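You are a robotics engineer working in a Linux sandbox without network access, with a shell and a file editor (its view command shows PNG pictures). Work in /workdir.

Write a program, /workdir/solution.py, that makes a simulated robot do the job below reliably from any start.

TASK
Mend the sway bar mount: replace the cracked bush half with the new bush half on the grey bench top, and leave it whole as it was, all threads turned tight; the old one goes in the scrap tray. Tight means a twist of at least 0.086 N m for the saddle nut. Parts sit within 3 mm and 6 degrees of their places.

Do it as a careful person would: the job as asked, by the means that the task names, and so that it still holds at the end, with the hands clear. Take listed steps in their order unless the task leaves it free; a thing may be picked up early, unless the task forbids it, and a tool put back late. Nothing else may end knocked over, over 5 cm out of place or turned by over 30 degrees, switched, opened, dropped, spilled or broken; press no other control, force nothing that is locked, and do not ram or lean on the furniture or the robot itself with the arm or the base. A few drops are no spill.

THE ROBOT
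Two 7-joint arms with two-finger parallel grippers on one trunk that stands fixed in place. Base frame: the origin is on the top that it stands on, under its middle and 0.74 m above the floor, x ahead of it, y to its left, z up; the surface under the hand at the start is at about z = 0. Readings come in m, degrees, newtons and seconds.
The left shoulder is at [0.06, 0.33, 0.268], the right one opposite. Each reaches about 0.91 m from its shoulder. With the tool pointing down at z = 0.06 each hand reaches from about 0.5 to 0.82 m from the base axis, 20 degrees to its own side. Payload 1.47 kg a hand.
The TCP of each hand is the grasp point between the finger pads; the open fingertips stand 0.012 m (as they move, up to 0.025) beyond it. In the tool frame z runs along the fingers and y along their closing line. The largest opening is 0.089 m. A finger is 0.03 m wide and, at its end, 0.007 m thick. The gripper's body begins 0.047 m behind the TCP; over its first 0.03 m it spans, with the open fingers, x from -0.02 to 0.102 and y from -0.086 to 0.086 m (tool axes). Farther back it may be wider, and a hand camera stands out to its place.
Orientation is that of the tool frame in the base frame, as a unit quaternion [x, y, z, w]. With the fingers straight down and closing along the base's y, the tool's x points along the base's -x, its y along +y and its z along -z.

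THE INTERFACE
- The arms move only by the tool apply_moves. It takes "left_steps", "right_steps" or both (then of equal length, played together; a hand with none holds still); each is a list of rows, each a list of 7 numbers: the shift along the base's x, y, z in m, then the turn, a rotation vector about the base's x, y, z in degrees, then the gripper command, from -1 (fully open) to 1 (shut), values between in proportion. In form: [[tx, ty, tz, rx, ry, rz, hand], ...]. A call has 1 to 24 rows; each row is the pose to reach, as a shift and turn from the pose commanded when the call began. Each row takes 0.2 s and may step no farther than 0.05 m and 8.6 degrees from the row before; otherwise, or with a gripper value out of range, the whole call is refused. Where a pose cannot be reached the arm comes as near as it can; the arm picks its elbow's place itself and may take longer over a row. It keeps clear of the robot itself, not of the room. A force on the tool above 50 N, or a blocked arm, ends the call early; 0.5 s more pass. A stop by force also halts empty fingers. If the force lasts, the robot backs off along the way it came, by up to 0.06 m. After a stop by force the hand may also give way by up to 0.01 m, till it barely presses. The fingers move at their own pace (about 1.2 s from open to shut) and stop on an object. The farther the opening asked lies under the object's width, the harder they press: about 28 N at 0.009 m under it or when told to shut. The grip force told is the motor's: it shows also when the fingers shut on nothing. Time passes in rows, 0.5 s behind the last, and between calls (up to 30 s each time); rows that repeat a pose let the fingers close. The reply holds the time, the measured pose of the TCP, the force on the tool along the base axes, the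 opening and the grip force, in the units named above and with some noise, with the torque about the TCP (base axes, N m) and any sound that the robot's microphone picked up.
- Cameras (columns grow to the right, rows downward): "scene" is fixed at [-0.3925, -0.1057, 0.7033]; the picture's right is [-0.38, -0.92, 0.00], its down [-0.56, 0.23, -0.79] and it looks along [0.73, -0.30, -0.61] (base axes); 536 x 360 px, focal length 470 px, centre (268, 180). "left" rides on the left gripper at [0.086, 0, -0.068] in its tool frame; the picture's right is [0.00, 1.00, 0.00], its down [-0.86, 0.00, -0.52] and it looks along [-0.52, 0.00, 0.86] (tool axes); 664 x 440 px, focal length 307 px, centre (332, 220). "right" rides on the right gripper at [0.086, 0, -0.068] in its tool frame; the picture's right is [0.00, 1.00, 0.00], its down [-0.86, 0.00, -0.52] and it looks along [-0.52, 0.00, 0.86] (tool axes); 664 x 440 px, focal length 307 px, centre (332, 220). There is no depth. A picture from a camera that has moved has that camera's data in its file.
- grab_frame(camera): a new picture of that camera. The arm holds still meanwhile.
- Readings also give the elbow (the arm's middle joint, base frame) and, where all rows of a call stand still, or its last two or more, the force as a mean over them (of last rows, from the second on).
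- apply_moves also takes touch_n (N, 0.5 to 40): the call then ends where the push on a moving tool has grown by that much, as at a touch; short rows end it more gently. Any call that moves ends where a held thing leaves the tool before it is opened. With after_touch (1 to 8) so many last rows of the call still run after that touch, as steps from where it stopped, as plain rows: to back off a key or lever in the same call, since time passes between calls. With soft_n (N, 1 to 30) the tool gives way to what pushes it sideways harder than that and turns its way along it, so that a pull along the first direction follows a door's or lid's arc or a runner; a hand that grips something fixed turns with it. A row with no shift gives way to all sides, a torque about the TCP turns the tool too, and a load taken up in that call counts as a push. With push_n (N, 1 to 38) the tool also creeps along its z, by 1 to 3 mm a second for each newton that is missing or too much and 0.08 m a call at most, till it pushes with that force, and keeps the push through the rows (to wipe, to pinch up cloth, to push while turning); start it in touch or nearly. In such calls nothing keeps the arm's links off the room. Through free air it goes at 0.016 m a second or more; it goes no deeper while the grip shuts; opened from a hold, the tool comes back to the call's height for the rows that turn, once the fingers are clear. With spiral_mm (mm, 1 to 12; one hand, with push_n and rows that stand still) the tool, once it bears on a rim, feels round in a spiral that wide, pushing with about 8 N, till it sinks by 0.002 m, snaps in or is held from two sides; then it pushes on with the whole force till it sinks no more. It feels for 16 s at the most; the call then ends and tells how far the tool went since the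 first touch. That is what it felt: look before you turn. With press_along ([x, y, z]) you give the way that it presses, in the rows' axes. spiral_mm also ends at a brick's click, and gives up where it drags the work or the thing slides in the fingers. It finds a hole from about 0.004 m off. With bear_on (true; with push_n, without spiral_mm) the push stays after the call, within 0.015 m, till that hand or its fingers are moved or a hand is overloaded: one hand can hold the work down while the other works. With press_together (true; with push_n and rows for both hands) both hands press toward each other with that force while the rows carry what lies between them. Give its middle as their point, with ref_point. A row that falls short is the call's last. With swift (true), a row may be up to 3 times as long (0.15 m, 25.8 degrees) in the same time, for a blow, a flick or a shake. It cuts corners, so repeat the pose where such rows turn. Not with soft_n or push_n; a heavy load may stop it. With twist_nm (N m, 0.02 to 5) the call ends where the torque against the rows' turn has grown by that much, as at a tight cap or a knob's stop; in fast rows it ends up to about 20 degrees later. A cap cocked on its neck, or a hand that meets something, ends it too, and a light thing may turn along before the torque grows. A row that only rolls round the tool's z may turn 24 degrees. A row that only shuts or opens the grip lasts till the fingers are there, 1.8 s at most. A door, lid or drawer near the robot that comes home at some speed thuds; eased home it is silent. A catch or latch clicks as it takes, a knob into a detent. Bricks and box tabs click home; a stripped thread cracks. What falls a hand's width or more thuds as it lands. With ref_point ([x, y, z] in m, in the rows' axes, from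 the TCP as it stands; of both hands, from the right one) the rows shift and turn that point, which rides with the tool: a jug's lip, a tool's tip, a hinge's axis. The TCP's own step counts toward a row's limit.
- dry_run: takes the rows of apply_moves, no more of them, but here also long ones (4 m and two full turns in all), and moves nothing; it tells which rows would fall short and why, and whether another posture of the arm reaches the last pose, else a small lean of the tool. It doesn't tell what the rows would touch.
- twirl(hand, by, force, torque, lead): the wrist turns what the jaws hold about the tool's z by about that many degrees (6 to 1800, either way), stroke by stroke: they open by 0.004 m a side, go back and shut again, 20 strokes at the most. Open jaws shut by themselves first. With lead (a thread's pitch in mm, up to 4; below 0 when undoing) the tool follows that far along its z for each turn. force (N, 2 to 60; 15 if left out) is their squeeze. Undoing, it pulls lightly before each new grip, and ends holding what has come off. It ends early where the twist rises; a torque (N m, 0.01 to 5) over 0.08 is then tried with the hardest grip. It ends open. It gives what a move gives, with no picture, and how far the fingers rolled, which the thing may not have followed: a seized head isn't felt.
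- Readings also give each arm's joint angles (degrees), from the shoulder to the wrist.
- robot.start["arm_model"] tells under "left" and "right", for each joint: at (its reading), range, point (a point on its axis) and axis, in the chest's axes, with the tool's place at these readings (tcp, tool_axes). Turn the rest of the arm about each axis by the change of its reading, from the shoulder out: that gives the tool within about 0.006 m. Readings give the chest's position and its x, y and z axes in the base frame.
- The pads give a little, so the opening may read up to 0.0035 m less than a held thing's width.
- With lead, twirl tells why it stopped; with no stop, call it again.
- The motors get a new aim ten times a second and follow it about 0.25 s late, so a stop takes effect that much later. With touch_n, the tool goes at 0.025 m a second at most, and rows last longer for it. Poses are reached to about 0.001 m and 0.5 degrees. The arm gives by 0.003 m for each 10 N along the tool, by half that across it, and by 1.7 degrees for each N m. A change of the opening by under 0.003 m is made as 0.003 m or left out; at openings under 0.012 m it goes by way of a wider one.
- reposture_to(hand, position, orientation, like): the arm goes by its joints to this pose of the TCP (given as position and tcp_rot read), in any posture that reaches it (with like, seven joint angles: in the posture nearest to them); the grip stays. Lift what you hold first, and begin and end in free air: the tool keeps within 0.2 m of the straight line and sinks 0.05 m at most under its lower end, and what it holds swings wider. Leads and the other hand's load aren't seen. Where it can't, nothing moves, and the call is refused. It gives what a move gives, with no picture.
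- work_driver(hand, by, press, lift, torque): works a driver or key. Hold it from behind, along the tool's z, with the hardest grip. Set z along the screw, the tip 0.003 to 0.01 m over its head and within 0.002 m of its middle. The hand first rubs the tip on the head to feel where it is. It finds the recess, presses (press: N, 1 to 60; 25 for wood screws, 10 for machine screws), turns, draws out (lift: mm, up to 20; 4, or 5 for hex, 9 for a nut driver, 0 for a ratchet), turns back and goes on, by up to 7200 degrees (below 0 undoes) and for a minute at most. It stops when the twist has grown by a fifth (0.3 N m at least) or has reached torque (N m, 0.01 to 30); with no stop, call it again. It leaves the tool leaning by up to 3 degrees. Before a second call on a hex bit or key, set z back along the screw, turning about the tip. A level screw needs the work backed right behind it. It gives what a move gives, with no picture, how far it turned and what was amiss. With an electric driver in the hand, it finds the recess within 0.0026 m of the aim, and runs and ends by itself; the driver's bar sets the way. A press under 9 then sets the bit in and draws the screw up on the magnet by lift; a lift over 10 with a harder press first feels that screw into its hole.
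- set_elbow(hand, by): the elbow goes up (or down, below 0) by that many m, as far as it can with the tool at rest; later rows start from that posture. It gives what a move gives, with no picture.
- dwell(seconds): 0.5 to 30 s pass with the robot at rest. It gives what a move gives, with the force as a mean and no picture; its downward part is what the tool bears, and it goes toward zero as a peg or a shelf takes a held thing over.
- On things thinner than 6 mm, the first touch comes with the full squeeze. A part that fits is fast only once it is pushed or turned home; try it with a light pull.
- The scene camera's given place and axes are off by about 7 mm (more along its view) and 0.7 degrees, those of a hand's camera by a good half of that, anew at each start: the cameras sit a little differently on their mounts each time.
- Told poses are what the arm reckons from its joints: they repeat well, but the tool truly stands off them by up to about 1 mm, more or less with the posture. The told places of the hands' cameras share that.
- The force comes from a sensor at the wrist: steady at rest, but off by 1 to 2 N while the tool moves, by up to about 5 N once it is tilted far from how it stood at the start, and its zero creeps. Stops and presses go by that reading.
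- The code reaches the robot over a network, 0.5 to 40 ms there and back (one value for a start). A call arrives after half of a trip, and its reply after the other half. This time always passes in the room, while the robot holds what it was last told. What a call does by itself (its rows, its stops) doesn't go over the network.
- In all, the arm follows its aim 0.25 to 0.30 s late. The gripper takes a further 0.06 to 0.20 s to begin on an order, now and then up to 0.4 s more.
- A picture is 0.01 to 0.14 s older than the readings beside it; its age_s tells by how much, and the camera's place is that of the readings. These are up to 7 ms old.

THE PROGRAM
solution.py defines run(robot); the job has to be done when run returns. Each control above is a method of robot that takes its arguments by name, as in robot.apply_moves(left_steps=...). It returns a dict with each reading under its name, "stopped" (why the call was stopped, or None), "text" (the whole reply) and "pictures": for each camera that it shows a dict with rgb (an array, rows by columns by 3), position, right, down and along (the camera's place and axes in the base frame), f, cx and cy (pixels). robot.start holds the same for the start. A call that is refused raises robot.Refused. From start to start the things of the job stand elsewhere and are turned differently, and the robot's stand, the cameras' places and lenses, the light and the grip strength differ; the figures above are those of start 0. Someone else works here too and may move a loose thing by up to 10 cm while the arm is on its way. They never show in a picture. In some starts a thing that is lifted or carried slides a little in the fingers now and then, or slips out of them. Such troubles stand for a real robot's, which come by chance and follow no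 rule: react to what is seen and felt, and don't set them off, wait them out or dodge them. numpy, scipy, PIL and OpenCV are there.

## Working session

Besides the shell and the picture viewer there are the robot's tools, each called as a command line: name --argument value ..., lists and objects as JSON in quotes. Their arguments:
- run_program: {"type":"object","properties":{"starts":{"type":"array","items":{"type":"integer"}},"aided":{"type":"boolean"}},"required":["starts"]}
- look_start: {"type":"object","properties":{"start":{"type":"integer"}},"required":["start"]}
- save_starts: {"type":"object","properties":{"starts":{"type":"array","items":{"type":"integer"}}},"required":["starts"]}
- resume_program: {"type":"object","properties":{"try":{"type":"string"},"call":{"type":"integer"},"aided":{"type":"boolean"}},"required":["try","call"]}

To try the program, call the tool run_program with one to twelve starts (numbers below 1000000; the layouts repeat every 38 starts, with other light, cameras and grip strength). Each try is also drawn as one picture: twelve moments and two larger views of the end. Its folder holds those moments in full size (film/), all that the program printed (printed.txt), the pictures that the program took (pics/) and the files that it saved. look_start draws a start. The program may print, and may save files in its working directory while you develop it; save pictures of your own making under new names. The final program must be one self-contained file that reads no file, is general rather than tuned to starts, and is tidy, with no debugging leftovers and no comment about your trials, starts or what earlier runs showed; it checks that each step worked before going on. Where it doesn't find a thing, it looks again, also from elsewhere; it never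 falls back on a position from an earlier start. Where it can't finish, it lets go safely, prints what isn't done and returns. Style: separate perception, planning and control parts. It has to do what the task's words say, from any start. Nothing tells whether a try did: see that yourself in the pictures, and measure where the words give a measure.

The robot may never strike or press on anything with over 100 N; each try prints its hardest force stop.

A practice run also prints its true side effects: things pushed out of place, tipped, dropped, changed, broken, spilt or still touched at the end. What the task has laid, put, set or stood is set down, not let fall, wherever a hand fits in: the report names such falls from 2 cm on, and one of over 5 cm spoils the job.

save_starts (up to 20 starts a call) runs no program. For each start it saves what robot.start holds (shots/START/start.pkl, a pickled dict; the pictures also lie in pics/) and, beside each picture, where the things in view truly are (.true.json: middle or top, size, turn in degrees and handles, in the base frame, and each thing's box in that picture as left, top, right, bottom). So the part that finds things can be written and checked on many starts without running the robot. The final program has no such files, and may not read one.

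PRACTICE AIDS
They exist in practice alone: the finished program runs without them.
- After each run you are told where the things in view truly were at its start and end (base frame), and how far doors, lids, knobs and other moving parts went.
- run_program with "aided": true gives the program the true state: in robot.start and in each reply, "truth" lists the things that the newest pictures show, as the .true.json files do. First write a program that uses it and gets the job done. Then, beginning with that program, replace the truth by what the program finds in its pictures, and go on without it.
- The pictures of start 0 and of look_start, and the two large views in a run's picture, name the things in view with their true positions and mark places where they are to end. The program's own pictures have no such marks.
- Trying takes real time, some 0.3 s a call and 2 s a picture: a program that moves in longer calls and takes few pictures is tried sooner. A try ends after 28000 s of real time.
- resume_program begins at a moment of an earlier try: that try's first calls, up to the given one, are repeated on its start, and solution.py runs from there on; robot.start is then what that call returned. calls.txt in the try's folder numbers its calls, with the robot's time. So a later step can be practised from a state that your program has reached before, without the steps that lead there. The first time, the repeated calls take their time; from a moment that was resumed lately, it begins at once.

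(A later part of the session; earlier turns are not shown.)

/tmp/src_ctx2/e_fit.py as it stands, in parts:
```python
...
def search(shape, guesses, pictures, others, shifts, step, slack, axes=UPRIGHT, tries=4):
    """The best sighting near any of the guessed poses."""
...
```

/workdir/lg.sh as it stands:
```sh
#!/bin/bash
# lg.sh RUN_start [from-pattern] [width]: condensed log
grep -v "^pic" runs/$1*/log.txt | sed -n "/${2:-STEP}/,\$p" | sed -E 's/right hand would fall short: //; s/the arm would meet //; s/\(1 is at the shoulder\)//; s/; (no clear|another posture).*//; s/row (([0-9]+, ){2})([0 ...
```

View /tmp/o.png

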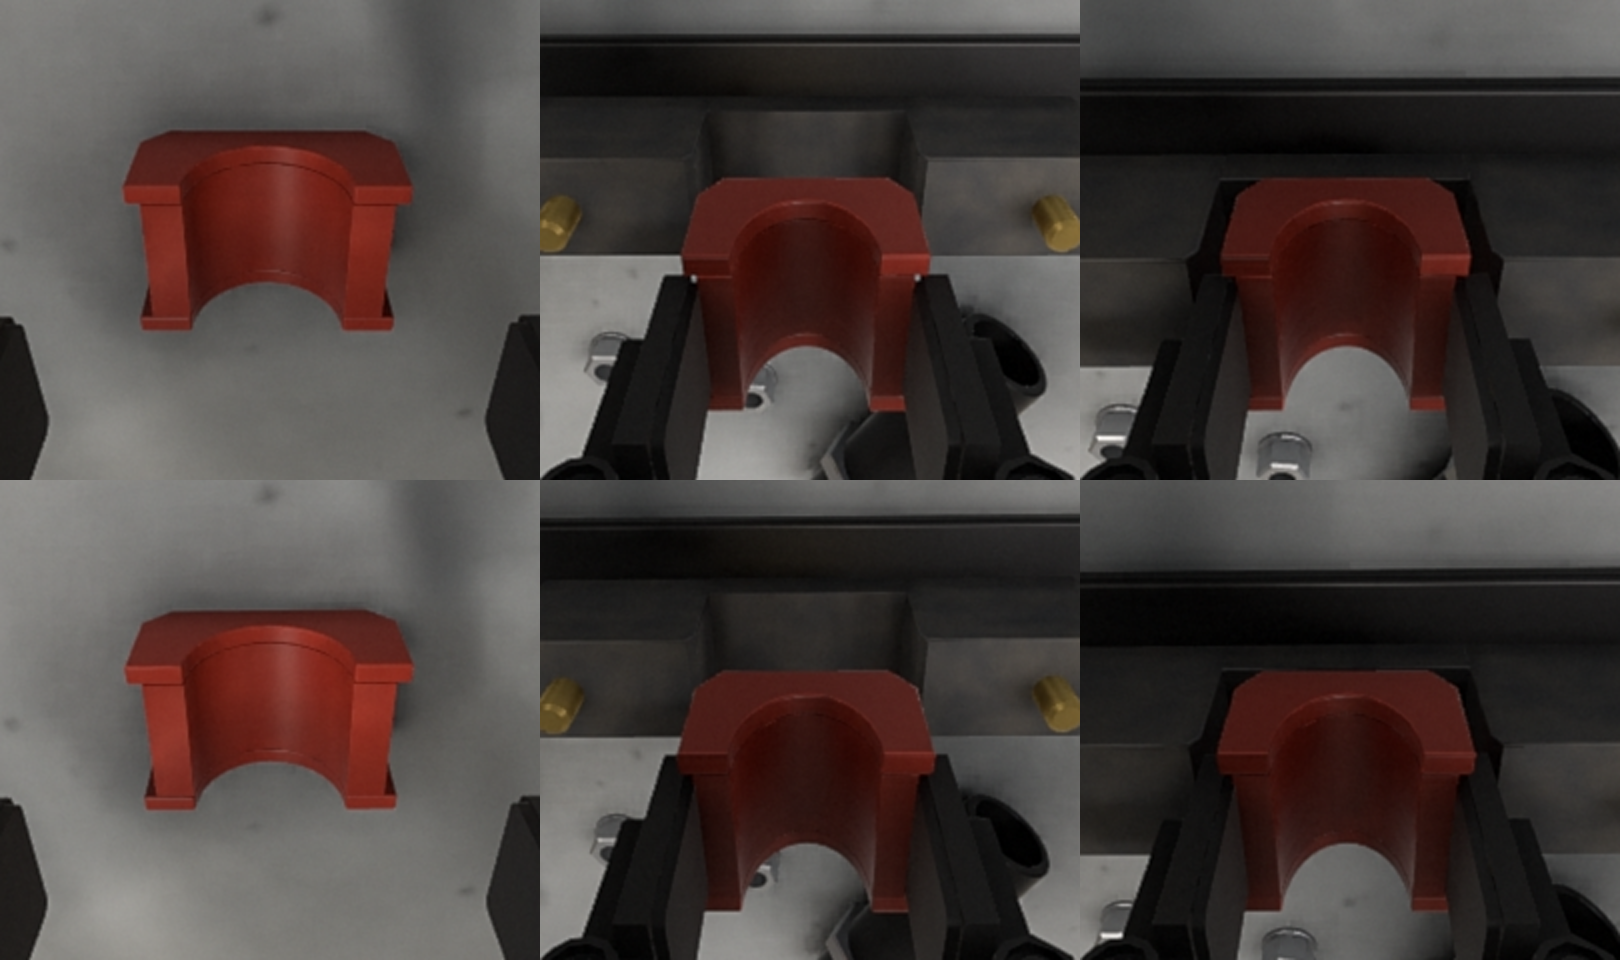

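```bash
cd /workdir && python3 - <<'P'
import glob,re,ast
for f in sorted(glob.glob('runs/03[579]*/log.txt')):
    n=0;out=[];last=''
    for l in open(f):
        if l.startswith('grip'): last=' '.join(l.split()[1:3]); new=True; n+=1
        if l.startswith('held'):
            d=ast.literal_eval(l[l.rindex('['):]); 
            if max(abs(d[0]),abs(d[2]))>1.0 or abs(d[4])>30: out.append('%s x%.1f z%.1f r%.0f %s'%(l.split('[')[0][5:11],d[0],d[2],d[4]*.0573,l.split()[-7] if 0 else re.search(r' s([\d.]+)',l).group(1)))
        if 'left the fingers' in l: out.append('LOST '+last[:7])
    print(f[5:16],n,'; '.join(out))
P
grep -B4 -A6 "is stuck" runs/039_start27/log.txt | cut -c1-160; grep -A3 -B6 "lost the flats" runs/039_start35/log.txt | cut -c1-200
```

```text
035_start0/ 13 
035_start10 12 first  x-1.2 z-0.0 r0 0.71
035_start12 6 
035_start15 5 
035_start27 0 
035_start3/ 12 
037_start12 6 
037_start15 14 
037_start20 13 first  x-1.2 z-0.0 r0 0.71; LOST bar 0.0; new ha x0.3 z-1.5 r1 0.83; new ha x0.9 z1.4 r1 0.90; new ha x1.1 z-0.1 r0 0.87
037_start27 0 
037_start29 12 
037_start35 0 
039_start12 15 new ha x0.9 z3.1 r2 0.86
039_start13 14 first  x-3.7 z0.0 r-0 0.75; second x-1.9 z0.0 r0 0.68; cracke x0.2 z5.1 r-2 0.88; LOST bar 0.0; LOST bar 0.0
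039_start20 5 LOST upper h
039_start27 14 
039_start35 17 upper  x-0.5 z3.9 r0 0.91; LOST first n
039_start36 14 clamp  x0.2 z1.6 r1 0.90; LOST bar 0.0; upper  x2.1 z-2.1 r0 0.89; upper  x2.8 z-1.8 r1 0.71; second x-2.0 z-0.0 r0 0.81
STEP lay the cracked half in the tray 378.2 8
pic t=384.1 real=434
cracked half [0.1705 0.1687 0.0487] y-90.1 t0.0 e0.87 c0.99 n146 s0.91
grip cracked half 0.0416 27.0 [0.38, 0.18, 0.21] 12.4443 [0.0632, 0.2128, 0.5384]
MISHAP the cracked half is stuck
pic t=398.4 real=451
cracked half [0.1706 0.1695 0.0487] y-90.1 t0.0 e0.88 c0.99 n144 s0.92
grip cracked half 0.044 28.0 [0.06, 0.2, -0.09] 12.4208 [-0.1, 0.6, 0.4]
pic t=413.7 real=476
held cracked half [ 0.2354 -0.1658  0.0696] y-139.8 t0.8 e0.86 c0.97 n143 s0.90 0.044 [-0.3, -0.1, 0.0, -0.6, 1.0, -4.0]
tray [ 0.2384 -0.1763 -0.    ] y110.1 t0.0 e0.59 c0.96 n116 s0.71
no: [0.17, 0.2364, 0.0828] 41 right hand would fall short: row 5, 6, 7 (row 5: the arm would meet the other arm; short by 0.015 m and 6.0 degrees; no clear posture reaches the last pose from here; it 
no: [0.17, 0.2364, 0.0828] 101 right hand would fall short: row 1, 2, 3, 4, 5 (row 1: the arm would meet the other arm; short by 0.024 m and 4.0 degrees; another posture of the arm reaches the last po
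pic t=57.3 real=69
first nut [0.17   0.2366 0.0532] y-89.1 t0.1 e0.73 c0.73 n107 s0.73
grip first nut 0.0172 28.5 [-0.36, -0.47, 0.28] -138.125 [-0.2255, 0.2376, -0.0811]
!! short None ["row 5 (row 5: the arm would meet the robot's body; short by 0.0 m and 3.0 degrees)"]
MISHAP the fingers lost the flats of the first nut
no: [0.1705, 0.2362, 0.0888] 38 right hand would fall short: row 6 (row 6: the arm would meet the robot's body; short by 0.0 m and 13.0 degrees; no clear posture reaches the last pose from here; it do
no: [0.1704, 0.2362, 0.0888] 98 right hand would fall short: row 6, 7 (row 6: the arm would meet the robot's body; short by 0.0 m and 25.0 degrees; another posture of the arm reaches the last pose)
pic t=162.0 real=181
```

```bash
cd /workdir && ./lg.sh 039_start20 "STEP take the upper" 140 | head -24;  ./lg.sh 039_start13 STEP 140 | grep -B3 -A7 "left the fingers"; ./lg.sh 039_start36 STEP 140 | grep -B3 -A7 "left the fingers"
```

```text
STEP take the upper half off 273.1 6
upper half [ 0.17   -0.0302  0.0486] y89.9 t179.9 e0.83 c1.00 n146 s0.88
grip upper half 0.058 27.6 [0.0, -0.3, 0.7] -70.0081 [0.3081, -0.0475, 0.0249]
!! lost stopped in row 16 (right hand): the held thing left the tool; the commanded pose is now the measured one []
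MISHAP it left the fingers
upper half [0.181  0.1285 0.0217] y169.2 t179.8 e0.17 c0.47 n178 s0.27
found upper half [ 1.958e-01  1.247e-01 -1.000e-04] y-15.0 t180.0 e0.80 c0.99 n372 s0.86
upper half [ 0.1958  0.1244 -0.0002] y164.8 t180.0 e0.82 c0.99 n176 s0.88
grip upper half 0.0418 23.3 [-0.3, -0.4, 2.6] 1.4225 [3.1, -1.8, -3.6]
bar [ 0.4828 -0.5993  0.0227] y-60.9 t0.0 e0.78 c0.99 n188 s0.85
grip bar 0.0607 28.5 [0.3, -0.3, 2.1] 31.6048 [0.2, 0.3, 1.3]
!! lost stopped in row 19 (right hand): the held thing left the tool; the commanded pose is now the measured one []
MISHAP it left the fingers
bar [ 0.2615 -0.4602  0.0415] y-78.9 t4.9 e0.14 c0.61 n206 s0.30
found bar [ 0.261  -0.4554  0.0226] y88.9 t0.0 e0.79 c0.99 n403 s0.86
bar [ 0.261  -0.4552  0.0226] y-91.0 t0.3 e0.78 c1.00 n189 s0.86
grip bar 0.0607 28.1 [-0.3, -0.2, 2.8] 1.0302 [0.1, -0.6, 1.0]
!! lost stopped in row 13 (right hand): the held thing left the tool; the commanded pose is now the measured one []
MISHAP it left the fingers
bar [ 0.2443 -0.2865  0.0928] y-45.8 t1.8 e0.21 c0.11 n203 s0.17
found bar [ 0.2893 -0.3934  0.0228] y77.9 t0.0 e0.84 c1.00 n185 s0.89
bar [ 0.2896 -0.3913  0.0227] y-101.8 t1.5 e0.76 c1.00 n187 s0.84
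grip bar 0.0607 27.8 [0.5, -0.1, 3.0] -26.5455 [0.6, 0.2, 0.8]
held bar [ 0.2122 -0.2552  0.0932] y-45.5 t3.4 e0.81 c0.99 n177 s0.87 0.0607 [0.3, 0.0, 0.1, -3.4, 0.1, 2.8]
stand [ 2.122e-01 -2.550e-01  1.000e-04] y-45.2 t0.2 e0.80 c0.92 n232 s0.84
offset [0.1, 0.1, 0.0, -0.7, -0.0, 0.6]
stand [ 0.212  -0.2542 -0.    ] y-45.0 t0.1 e0.77 c0.91 n262 s0.82
offset [-0.2, 0.5, -0.0, -0.4, 0.1, 0.9]
!! lost stopped in row 16 (right hand): the held thing left the tool; the commanded pose is now the measured one []
MISHAP it left the fingers
bar [ 0.2211 -0.2567  0.0638] y-44.9 t1.4 e0.35 c0.69 n198 s0.46
found bar [ 0.2133 -0.2538  0.0479] y-45.0 t20.1 e0.70 c0.93 n424 s0.78
bar [ 0.213  -0.2534  0.0478] y-45.0 t29.6 e0.66 c0.96 n213 s0.76
grip bar 0.0608 28.1 [-0.3, -0.1, 2.3] -9.645 [-0.4, 0.2, 0.8]
held bar [ 0.2117 -0.2537  0.0928] y-45.1 t3.5 e0.73 c1.00 n188 s0.82 0.0608 [-0.3, -0.1, 0.2, -9.8, 3.1, -1.0]
stand [ 0.2121 -0.2543  0.    ] y-45.0 t0.1 e0.77 c0.84 n357 s0.80
offset [-0.0709, 0.2728, -0.0138, 0.2829, 0.3614, -0.3758]
```

```bash
cd /workdir && ls && wc -l src/* && cat build.sh
```

```text
T.py
build.sh
crop.py
dev.py
devmodels.py
devnote.py
devvis.py
dims.py
dims_fit.py
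ed.py
err3.npy
exp1.py
exp_lib.py
exp_survey.py
expbar.py
fitdims.py
geo.py
kin.py
kt.py
lay.py
lg.sh
lib0.py
mont.py
parksim.py
pics
probe_head.py
resume.py
runs
shots
solution.py
src
start0
summ.py
t1.py
t2.py
t3.py
t4.py
t5.py
t6.py
t7.py
t8.py
truthio.py
   79 src/a_base.py
  190 src/b_solids.py
  161 src/c_parts.py
  143 src/d_vision.py
  240 src/e_fit.py
  139 src/ee_scene.py
  140 src/f_plan.py
  209 src/ff_moves.py
  135 src/g_arm.py
  244 src/h_hand.py
  311 src/i_job.py
 1991 total
#!/bin/bash
# build.sh [extra files]: concatenates src/ into solution.py
cd /workdir; python3 - "$@" <<'P'
import glob,sys
parts=[open(f).read().strip('\n') for f in sorted(glob.glob('src/[a-z]*_*.py'))+sys.argv[1:]]
s='\n\n\n'.join(parts)+'\n'; compile(s,'solution.py','exec'); open('solution.py','w').write(s); print(len(s.splitlines()),'lines')
P
```

```bash
cd /workdir && cat src/a_base.py src/b_solids.py src/c_parts.py
```

```text
import itertools
import math
from contextlib import suppress
from functools import partial
from typing import NamedTuple

import cv2
import numpy as np
from scipy import ndimage
from scipy.optimize import least_squares
from scipy.spatial import ConvexHull
from scipy.spatial.transform import Rotation as Rot

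UP = np.array([0.0, 0.0, 1.0])
FULL_OPENING = 0.0889


class Mishap(Exception):
    """A step went wrong in a way that a new try may mend."""


class Trouble(Exception):
    """The job cannot go on."""


def wrap(angle, period=360.0):
    return (angle + period / 2) % period - period / 2


def heading(yaw):
    return np.array([math.cos(math.radians(yaw)), math.sin(math.radians(yaw)), 0.0])


def bearing(vector):
    return math.degrees(math.atan2(vector[1], vector[0]))


def at_height(point, z):
    return np.array([point[0], point[1], z])


def turned(axis, angle):
    return Rot.from_euler(axis, angle, degrees=True).as_matrix()


def pose_of(position, frame=None):
    pose = np.eye(4)
    pose[:3, 3] = position
    if frame is not None:
        pose[:3, :3] = frame
    return pose


def placed(pose, points):
    return np.asarray(points) @ pose[:3, :3].T + pose[:3, 3]


def turn_between(first, second):
    """The rotation vector, in degrees, that takes one pose's or frame's axes to another's."""
    return Rot.from_matrix(second[:3, :3] @ first[:3, :3].T).as_rotvec(degrees=True)


def nudged(pose, step):
    """A pose shifted by step[:3] and turned about its own origin by step[3:] (radians)."""
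    return pose_of(pose[:3, 3] + step[:3], Rot.from_rotvec(step[3:]).as_matrix() @ pose[:3, :3])


def pointing_down(yaw):
    """The tool frame with the fingers down and the camera toward this yaw."""
    x = heading(yaw)
    return np.column_stack([x, np.cross(-UP, x), -UP])


def tip_reach(opening):
    """How far the fingertips stand beyond the TCP."""
    return float(np.interp(opening, [0.0, 0.017, 0.032, 0.044, 0.052, 0.07, FULL_OPENING],
                           [0.0250, 0.0255, 0.0249, 0.0238, 0.0227, 0.0186, 0.0125]))


# ---------------------------------------------------------------------------- solids

COLOURS = [None, 'red', 'brown', 'brass', 'yellow', 'dark']


def cross2(a, b):
    return a[..., 0] * b[..., 1] - a[..., 1] * b[..., 0]


def spread(length, spacing):
    """Shares of a length, about one spacing apart."""
    count = max(1, round(length / spacing))
    return (np.arange(count) + 0.5) / count


def arc(radius, first, last, count, centre=(0.0, 0.0)):
    angles = np.radians(np.linspace(first, last, count))
    return list(np.column_stack([np.cos(angles), np.sin(angles)]) * radius + centre)


def circle(radius, centre=(0.0, 0.0), count=20):
    return arc(radius, 0, 360, count + 1, centre)[:-1]


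def hexagon(across_flats, first=0.0, centre=(0.0, 0.0)):
    return arc(across_flats / math.sqrt(3), first, first + 300, 6, centre)


def mirrored(half):
    """A whole outline from its half with positive first coordinates."""
    return list(half) + [(-a, b) for a, b in reversed(half) if abs(a) > 1e-9]


def rectangle(half_x, half_y):
    return mirrored([(half_x, -half_y), (half_x, half_y)])


class Prism:
    """An outline drawn out along one axis. Holes are outlines that show on its two ends."""

    def __init__(self, outline, axis, span, colour=None, holes=()):
        outline = np.array(outline, float)
        anticlockwise = cross2(outline, np.roll(outline, -1, 0)).sum() > 0
        self.outline = outline if anticlockwise else outline[::-1]
        self.sides = np.roll(self.outline, -1, 0) - self.outline
        self.axis, self.order = axis, {'x': [1, 2, 0], 'y': [0, 2, 1], 'z': [0, 1, 2]}[axis]
        self.span = sorted(span)
        self.colour = colour
        self.holes = [np.array(hole) for hole in holes]
        self.box = np.column_stack([[outline.min(0), outline.max(0)], self.span])

    def scaled(self, factors):
        factors = factors[self.order]
        return Prism(self.outline * factors[:2], self.axis, np.multiply(self.span, factors[2]), self.colour)

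    def lift(self, flat, along):
        flat, along = np.atleast_2d(flat), np.atleast_1d(along)
        points = np.empty((max(len(flat), len(along)), 3))
        points[:, self.order[:2]] = flat
        points[:, self.order[2]] = along
        return points

    def corners(self):
        return np.vstack([self.lift(self.outline, end) for end in self.span])

    def meets(self, starts, ends):
        """Which of these straight pieces lie partly inside."""
        start = starts[:, self.order]
        run = (ends - starts)[:, self.order] + [1.3e-9, 1.7e-9, 1.1e-9]
        shares = (self.box[:, None] - start) / run
        first = np.maximum(shares.min(0).max(1), 0)
        last = np.minimum(shares.max(0).min(1), 1)
        hit = last > first
        if hit.any():
            run = run[hit, None, :2]
            offset = self.outline - start[hit, None, :2]
            slant = cross2(run, self.sides) + 1e-30
            on_side, on_run = cross2(offset, run) / slant, cross2(offset, self.sides) / slant
            ahead = (on_side >= 0) & (on_side < 1) & (on_run > first[hit, None] - 1e-7)
            hit[hit] = (ahead & (on_run < last[hit, None])).any(1) | (ahead.sum(1) % 2 == 1)
        return hit

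    def side_normals(self):
        return self.sides[:, ::-1] * [1, -1] / np.linalg.norm(self.sides, axis=1)[:, None]

    def edges(self, spacing):
        """Points on the edges, with the edge's direction and the normals of its two faces."""
        normals = self.side_normals()
        low, high = self.span
        runs = []
        for k, corner in enumerate(self.outline):
            along = low + (high - low) * spread(high - low, spacing)
            runs.append((self.lift(corner, along), self.lift((0, 0), 1),
                         self.lift(normals[k - 1], 0), self.lift(normals[k], 0)))
        for ring in [self.outline] + self.holes:
            for k, (corner, side) in enumerate(zip(ring, np.roll(ring, -1, 0) - ring)):
                length = np.linalg.norm(side)
                flat = corner + np.outer(spread(length, spacing), side)
                for end, outward in ((low, -1), (high, 1)):
                    cap = self.lift((0, 0), outward)
                    wall = self.lift(normals[k], 0) if ring is self.outline else cap
                    runs.append((self.lift(flat, end), self.lift(side / length, 0), cap, wall))
        return np.concatenate([np.stack(np.broadcast_arrays(*run), 1) for run in runs])

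    def faces(self, spacing):
        """Points on the faces, with their normals."""
        low, high = self.span
        along = low + (high - low) * spread(high - low, spacing)
        runs = []
        for corner, side, normal in zip(self.outline, self.sides, self.side_normals()):
            for share in spread(np.linalg.norm(side), spacing):
                runs.append((self.lift(corner + share * side, along), self.lift(normal, 0)))
        size = self.box[1] - self.box[0]
        grid = np.array([(a, b) for a in spread(size[0], spacing) for b in spread(size[1], spacing)])
        grid = self.box[0, :2] + grid * size[:2]
        middle = self.lift(grid, (low + high) / 2)
        grid = grid[self.meets(middle, middle)]
        for hole in self.holes:
            centre = hole.mean(0)
            grid = grid[np.linalg.norm(grid - centre, axis=1) > np.linalg.norm(hole[0] - centre)]
        if len(grid):
            runs += [(self.lift(grid, end), self.lift((0, 0), way)) for end, way in ((low, -1), (high, 1))]
        return np.concatenate([np.stack(np.broadcast_arrays(*run), 1) for run in runs])


class Hull:
    """The convex cover of some points."""

    def __init__(self, points):
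        hull = ConvexHull(points)
        self.corners = points[hull.vertices]
        self.planes = np.unique(hull.equations.round(5), axis=0)
        self.radius = np.linalg.norm(self.corners, axis=1).max()
        self.middle = (points.min(0) + points.max(0)) / 2
        self.pieces = [self]


class Shape(Hull):
    """A rigid thing made of prisms, with sample points on its edges and faces."""

    def __init__(self, prisms, spacing):
        super().__init__(np.vstack([prism.corners() for prism in prisms]))
        self.prisms = prisms
        self.pieces = [Hull(prism.corners()) for prism in prisms]
        edges = np.concatenate([prism.edges(spacing) for prism in prisms])
        point, first, second = edges[:, 0], edges[:, 2], edges[:, 3]
        covered = [self.holds(point + 4e-4 * out - 1e-4 * back) for out, back in
                   ((first, second), (second, first), (first + second, 0 * first))]
        self.edges = edges[~(covered[0] | covered[1] | covered[2])]
        likeness = (self.edges[:, 2] * self.edges[:, 3]).sum(1)
        self.sharp = (likeness < 0.9) | (likeness > 0.9999)
        faces = [prism.faces(1.6 * spacing) for prism in prisms]
        colours = np.repeat([COLOURS.index(prism.colour) for prism in prisms], [len(f) for f in faces])
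        faces = np.concatenate(faces)
        outside = ~self.holds(faces[:, 0] + 4e-4 * faces[:, 1])
        self.faces, self.colours = faces[outside], colours[outside]

    def meets(self, starts, ends):
        return np.any([prism.meets(starts, ends) for prism in self.prisms], axis=0)

    def holds(self, points):
        return self.meets(points, points)

    def squashed(self, axis, factor):
        return Shape([prism.scaled(1 + (factor - 1) * np.abs(axis)) for prism in self.prisms], 0.003)

    def resting(self, position, frame):
        """Its pose when it lies, so turned, with its middle over this point of a level surface."""
        return pose_of(position - at_height(frame @ self.middle, (self.corners @ frame[2]).min()), frame)


class Assembly(Shape):
    """Several shapes, each with its pose, taken as one."""

    def __init__(self, members):
        Hull.__init__(self, np.vstack([placed(pose, shape.corners) for shape, pose in members]))
        self.members = [(shape, np.linalg.inv(pose)) for shape, pose in members]
        self.edges = np.concatenate([self.carried(shape.edges, pose) for shape, pose in members])
        self.faces = np.concatenate([self.carried(shape.faces, pose) for shape, pose in members])
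        self.sharp = np.concatenate([shape.sharp for shape, _ in members])
        self.colours = np.concatenate([shape.colours for shape, _ in members])

    @staticmethod
    def carried(samples, pose):
        samples = samples @ pose[:3, :3].T
        samples[:, 0] += pose[:3, 3]
        return samples

    def meets(self, starts, ends):
        return np.any([shape.meets(placed(back, starts), placed(back, ends)) for shape, back in self.members], axis=0)
# ---------------------------------------------------------------------------- the things of the job

STUD_X = 0.066
STUD_TOP = 0.063
SPLIT_Z = 0.0487
PITCH = 0.0015
NUT_FLATS = 0.017
TRAY_FLOOR = 0.004
POST_RADIUS = 0.065


def bush_half(colour):
    """The origin is on the bore's axis, which is y; the bore opens upward."""
    def profile(width, top):
        return mirrored([(width - 0.0068, -0.0287), (width, -0.0219), (width, top), (0.0196, top)]
                        + arc(0.0196, -15, -90, 6))
    flanges = [Prism(profile(0.0324, 0), 'y', (side * 0.0169, side * 0.0219), colour) for side in (-1, 1)]
    return Shape([Prism(profile(0.0291, -0.0002), 'y', (-0.0169, 0.0169), colour)] + flanges, 0.003)


def bar_stub():
    collars = [Prism(hexagon(0.0457), 'y', (side * 0.0239, side * 0.0305)) for side in (-1, 1)]
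    return Shape([Prism(circle(0.0188, count=24), 'y', (-0.0619, 0.0619), 'dark', [circle(0.0151)])] + collars, 0.003)


def saddle_clamp():
    hump = mirrored([(0.0246, 0.0339), (0.0346, 0.0239), (0.0346, 0), (0.0297, 0), (0.0297, 0.022), (0.0227, 0.0291)])
    ears = [Prism(np.add(rectangle(0.0236, 0.016), (side * 0.0582, 0)), 'z', (0, 0.0046), 'brass',
                  [circle(0.0061, (side * STUD_X, 0), 16)]) for side in (-1, 1)]
    return Shape([Prism(hump, 'y', (-0.016, 0.016), 'brass')] + ears, 0.003)


def saddle_nut():
    """The origin is under the flange; two flats face along x."""
    bore = [circle(0.0052, count=16)]
    return Shape([Prism(circle(0.0105), 'z', (0, 0.002), None, bore),
                  Prism(hexagon(NUT_FLATS, 30), 'z', (0.002, 0.0125), None, bore)], 0.0015)


def mount_stand():
    """The bolted plate with its seat and studs; x runs through the studs and y along the bar."""
    block = mirrored([(0.084, 0.005), (0.084, 0.0486), (0.03, 0.0486), (0.03, 0.027), (0.023, 0.02)])
    prisms = [Prism(rectangle(0.1113, 0.0338), 'z', (0, 0.005), 'dark'), Prism(block, 'y', (-0.0158, 0.0158), 'dark')]
    for side in (-1, 1):
        prisms.append(Prism(circle(0.0045, (side * STUD_X, 0), 16), 'z', (0.0486, STUD_TOP), 'brass'))
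        for bolt in ((side * 0.1001, -0.0203), (side * 0.1001, 0.0203)):
            prisms.append(Prism(circle(0.0073, bolt, 16), 'z', (0.005, 0.006)))
            prisms.append(Prism(hexagon(0.01, 30, bolt), 'z', (0.006, 0.0124)))
    stand = Shape(prisms, 0.004)
    towers = [np.add(rectangle(0.027, 0.0243), (side * 0.057, 0.0243)) for side in (-1, 1)]
    stand.pieces[1:2] = [Hull(Prism(part, 'y', (-0.0158, 0.0158)).corners()) for part in towers + [rectangle(0.03, 0.02)]]
    return stand


def scrap_tray():
    """It is seen by its outer outline alone, but is hollow to the hand."""
    def rounded(half_x, half_y, radius=0.012):
        return mirrored(arc(radius, -90, 0, 4, (half_x - radius, radius - half_y))
                        + arc(radius, 0, 90, 4, (half_x - radius, half_y - radius)))
    tray = Shape([Prism(rounded(0.075, 0.06), 'z', (0.0285, 0.03), 'yellow'),
                  Prism(rounded(0.07, 0.055), 'z', (0, 0.0285), 'yellow')], 0.005)
    tray.prisms = [Prism(rectangle(0.065, 0.05), 'z', (0, TRAY_FLOOR - 0.001))]
    for side in (-1, 1):
        tray.prisms.append(Prism(np.add(rectangle(0.002, 0.05), (side * 0.068, 0)), 'z', (0, 0.03)))
        tray.prisms.append(Prism(np.add(rectangle(0.065, 0.002), (0, side * 0.053)), 'z', (0, 0.03)))
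    tray.pieces = [Hull(prism.corners()) for prism in tray.prisms]
    return tray


def leaflet():
    """A wedge whose printed face looks along -y, with the print's grid and its boldest drawings."""
    def patch(x, y, half_x, half_y):
        return np.array(rectangle(half_x, half_y)) + (x, y)
    grid = [patch(x, y, 0.05, 0.066) for x, y in ((-0.15, 0.073), (-0.05, 0.205), (0.05, 0.073), (0.15, 0.205))]
    drawings = [(-0.05, 0.2, 'red'), (0.152, 0.207, 'red'), (-0.158, 0.203, 'dark'), (0.152, 0.062, 'brass')]
    face = Shape([Prism(patch(0, 0.151, 0.21, 0.151), 'z', (-0.002, 0), None, grid)], 0.012)
    marks = Shape([Prism(patch(x, y, 0.02, 0.008), 'z', (0, 0.0005), colour) for x, y, colour in drawings], 0.003)
    back = Shape([Prism([(-0.09, 0), (0.0965, 0), (0.06, 0.26)], 'x', (-0.21, 0.21))], 0.05)
    for unseen in (marks, back):
        unseen.edges, unseen.sharp = unseen.edges[:0], unseen.sharp[:0]
    lean = pose_of((0, -0.0965, 0.002), turned('x', 60))
    return Assembly([(face, lean), (marks, lean), (back, np.eye(4))])


def finger_shape(opening):
    """A little more than the two fingers fill, in the tool's frame."""
    tip, inner = tip_reach(opening) + 0.001, opening / 2 - 0.0005
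    profile = [(inner, tip), (inner + 0.009, tip), (inner + 0.014, tip - 0.031), (inner + 0.03, tip - 0.051),
               (0.076, -0.055), (0.076, -0.07), (inner, -0.07)]
    return Shape([Prism([(side * y, z) for y, z in profile], 'x', (-0.016, 0.016)) for side in (-1, 1)], 0.05)


class Grip(NamedTuple):
    """A way to hold a part, in its own frame."""
    axis: tuple       # the closing line
    width: float
    depth: float      # how far under the part's middle the fingertips go


class Kind(NamedTuple):
    shape: Shape
    colour: str
    twins: list       # turns after which it looks the same
    rests: list       # the ways in which it can lie on the bench
    grips: list       # the preferred one first
    squash: float = 1.0  # the share of its width that is left if it gives in a grip
    spin: tuple = (0, 0, 0)  # the axis about which it may turn in its seat


X, Y, Z = np.eye(3)
UPRIGHT, OVERTURNED = np.eye(3), turned('y', 180)
HALF_TURNS = [UPRIGHT, turned('z', 180)]
HALF_RESTS = [UPRIGHT, OVERTURNED, turned('x', 90), turned('y', 90)]
ALONG_BORE, ACROSS_BORE = Grip(Y, 0.0438, 0.012), Grip(X, 0.0582, 0.008)
BY_THE_RIMS = Grip(X, 0.0582, -0.006)  # shallow, to keep the fingers above the seat's walls
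RED_HALF = bush_half('red')
NUT = Kind(saddle_nut(), None, [turned('z', 60 * k) for k in range(6)],
           [UPRIGHT, OVERTURNED, turned('y', 101), turned('y', 95) @ turned('z', 30)],
           [Grip(heading(60 * k), NUT_FLATS, 0.0028) for k in range(3)], spin=Z)
KINDS = {
    'stand': Kind(mount_stand(), 'dark', HALF_TURNS, [UPRIGHT], []),
    'tray': Kind(scrap_tray(), 'yellow', HALF_TURNS, [UPRIGHT], []),
    'leaflet': Kind(leaflet(), 'red', [UPRIGHT], [UPRIGHT], []),
    'cracked half': Kind(bush_half('brown'), 'brown', HALF_TURNS, HALF_RESTS, [ALONG_BORE, ACROSS_BORE], 0.7),
    'new half': Kind(RED_HALF, 'red', HALF_TURNS, HALF_RESTS, [BY_THE_RIMS, ACROSS_BORE, ALONG_BORE], 0.7),
    'upper half': Kind(RED_HALF, 'red', HALF_TURNS, HALF_RESTS, [ACROSS_BORE, ALONG_BORE], 0.7),
    'bar': Kind(bar_stub(), 'dark', [flip @ turned('y', 60 * k) for flip in HALF_TURNS for k in range(6)],
                [UPRIGHT], [Grip(Y, 0.061, -0.0185)], spin=Y),
    'clamp': Kind(saddle_clamp(), 'brass', HALF_TURNS, [UPRIGHT, turned('x', 90), OVERTURNED],
                  [Grip(X, 0.0692, 0.0068), Grip(Y, 0.032, 0.0068)]),
    'first nut': NUT,
    'second nut': NUT,
}
SEATS = {
    'stand': np.eye(4),
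    'cracked half': pose_of((0, 0, SPLIT_Z)),
    'new half': pose_of((0, 0, SPLIT_Z)),
    'bar': pose_of((0, 0, 0.0481)),
    'upper half': pose_of((0, 0, SPLIT_Z), OVERTURNED),
    'clamp': pose_of((0, 0, 0.049)),
    'first nut': pose_of((-STUD_X, 0, 0.0537)),
    'second nut': pose_of((STUD_X, 0, 0.0537)),
}
NUTS = ['first nut', 'second nut']
FITTED = [name for name in SEATS if name != 'new half']
WHOLE_MOUNT = Kind(Assembly([(KINDS[name].shape, SEATS[name]) for name in FITTED]), 'brass', HALF_TURNS, [UPRIGHT], [])
POST = Shape([Prism(circle(POST_RADIUS, count=12), 'z', (0, 0.03)), Prism(circle(0.048, count=12), 'z', (0.03, 0.12))], 0.05)


def nearest_twin(kind, pose, like):
    """Of the poses in which the thing looks the same, the one turned most like another."""
    twin = max(kind.twins, key=lambda turn: np.trace(like[:3, :3].T @ pose[:3, :3] @ turn))
    return pose @ pose_of((0, 0, 0), twin)


def misfit(kind, pose, goal):
    """How far a thing is from a goal pose, in m and in degrees."""
    pose = nearest_twin(kind, pose, goal)
    shift = placed(pose, kind.shape.middle) - placed(goal, kind.shape.middle)
    turn, spin = turn_between(goal, pose), goal[:3, :3] @ kind.spin
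    return np.linalg.norm(shift), np.linalg.norm(turn - spin * (spin @ turn))
```

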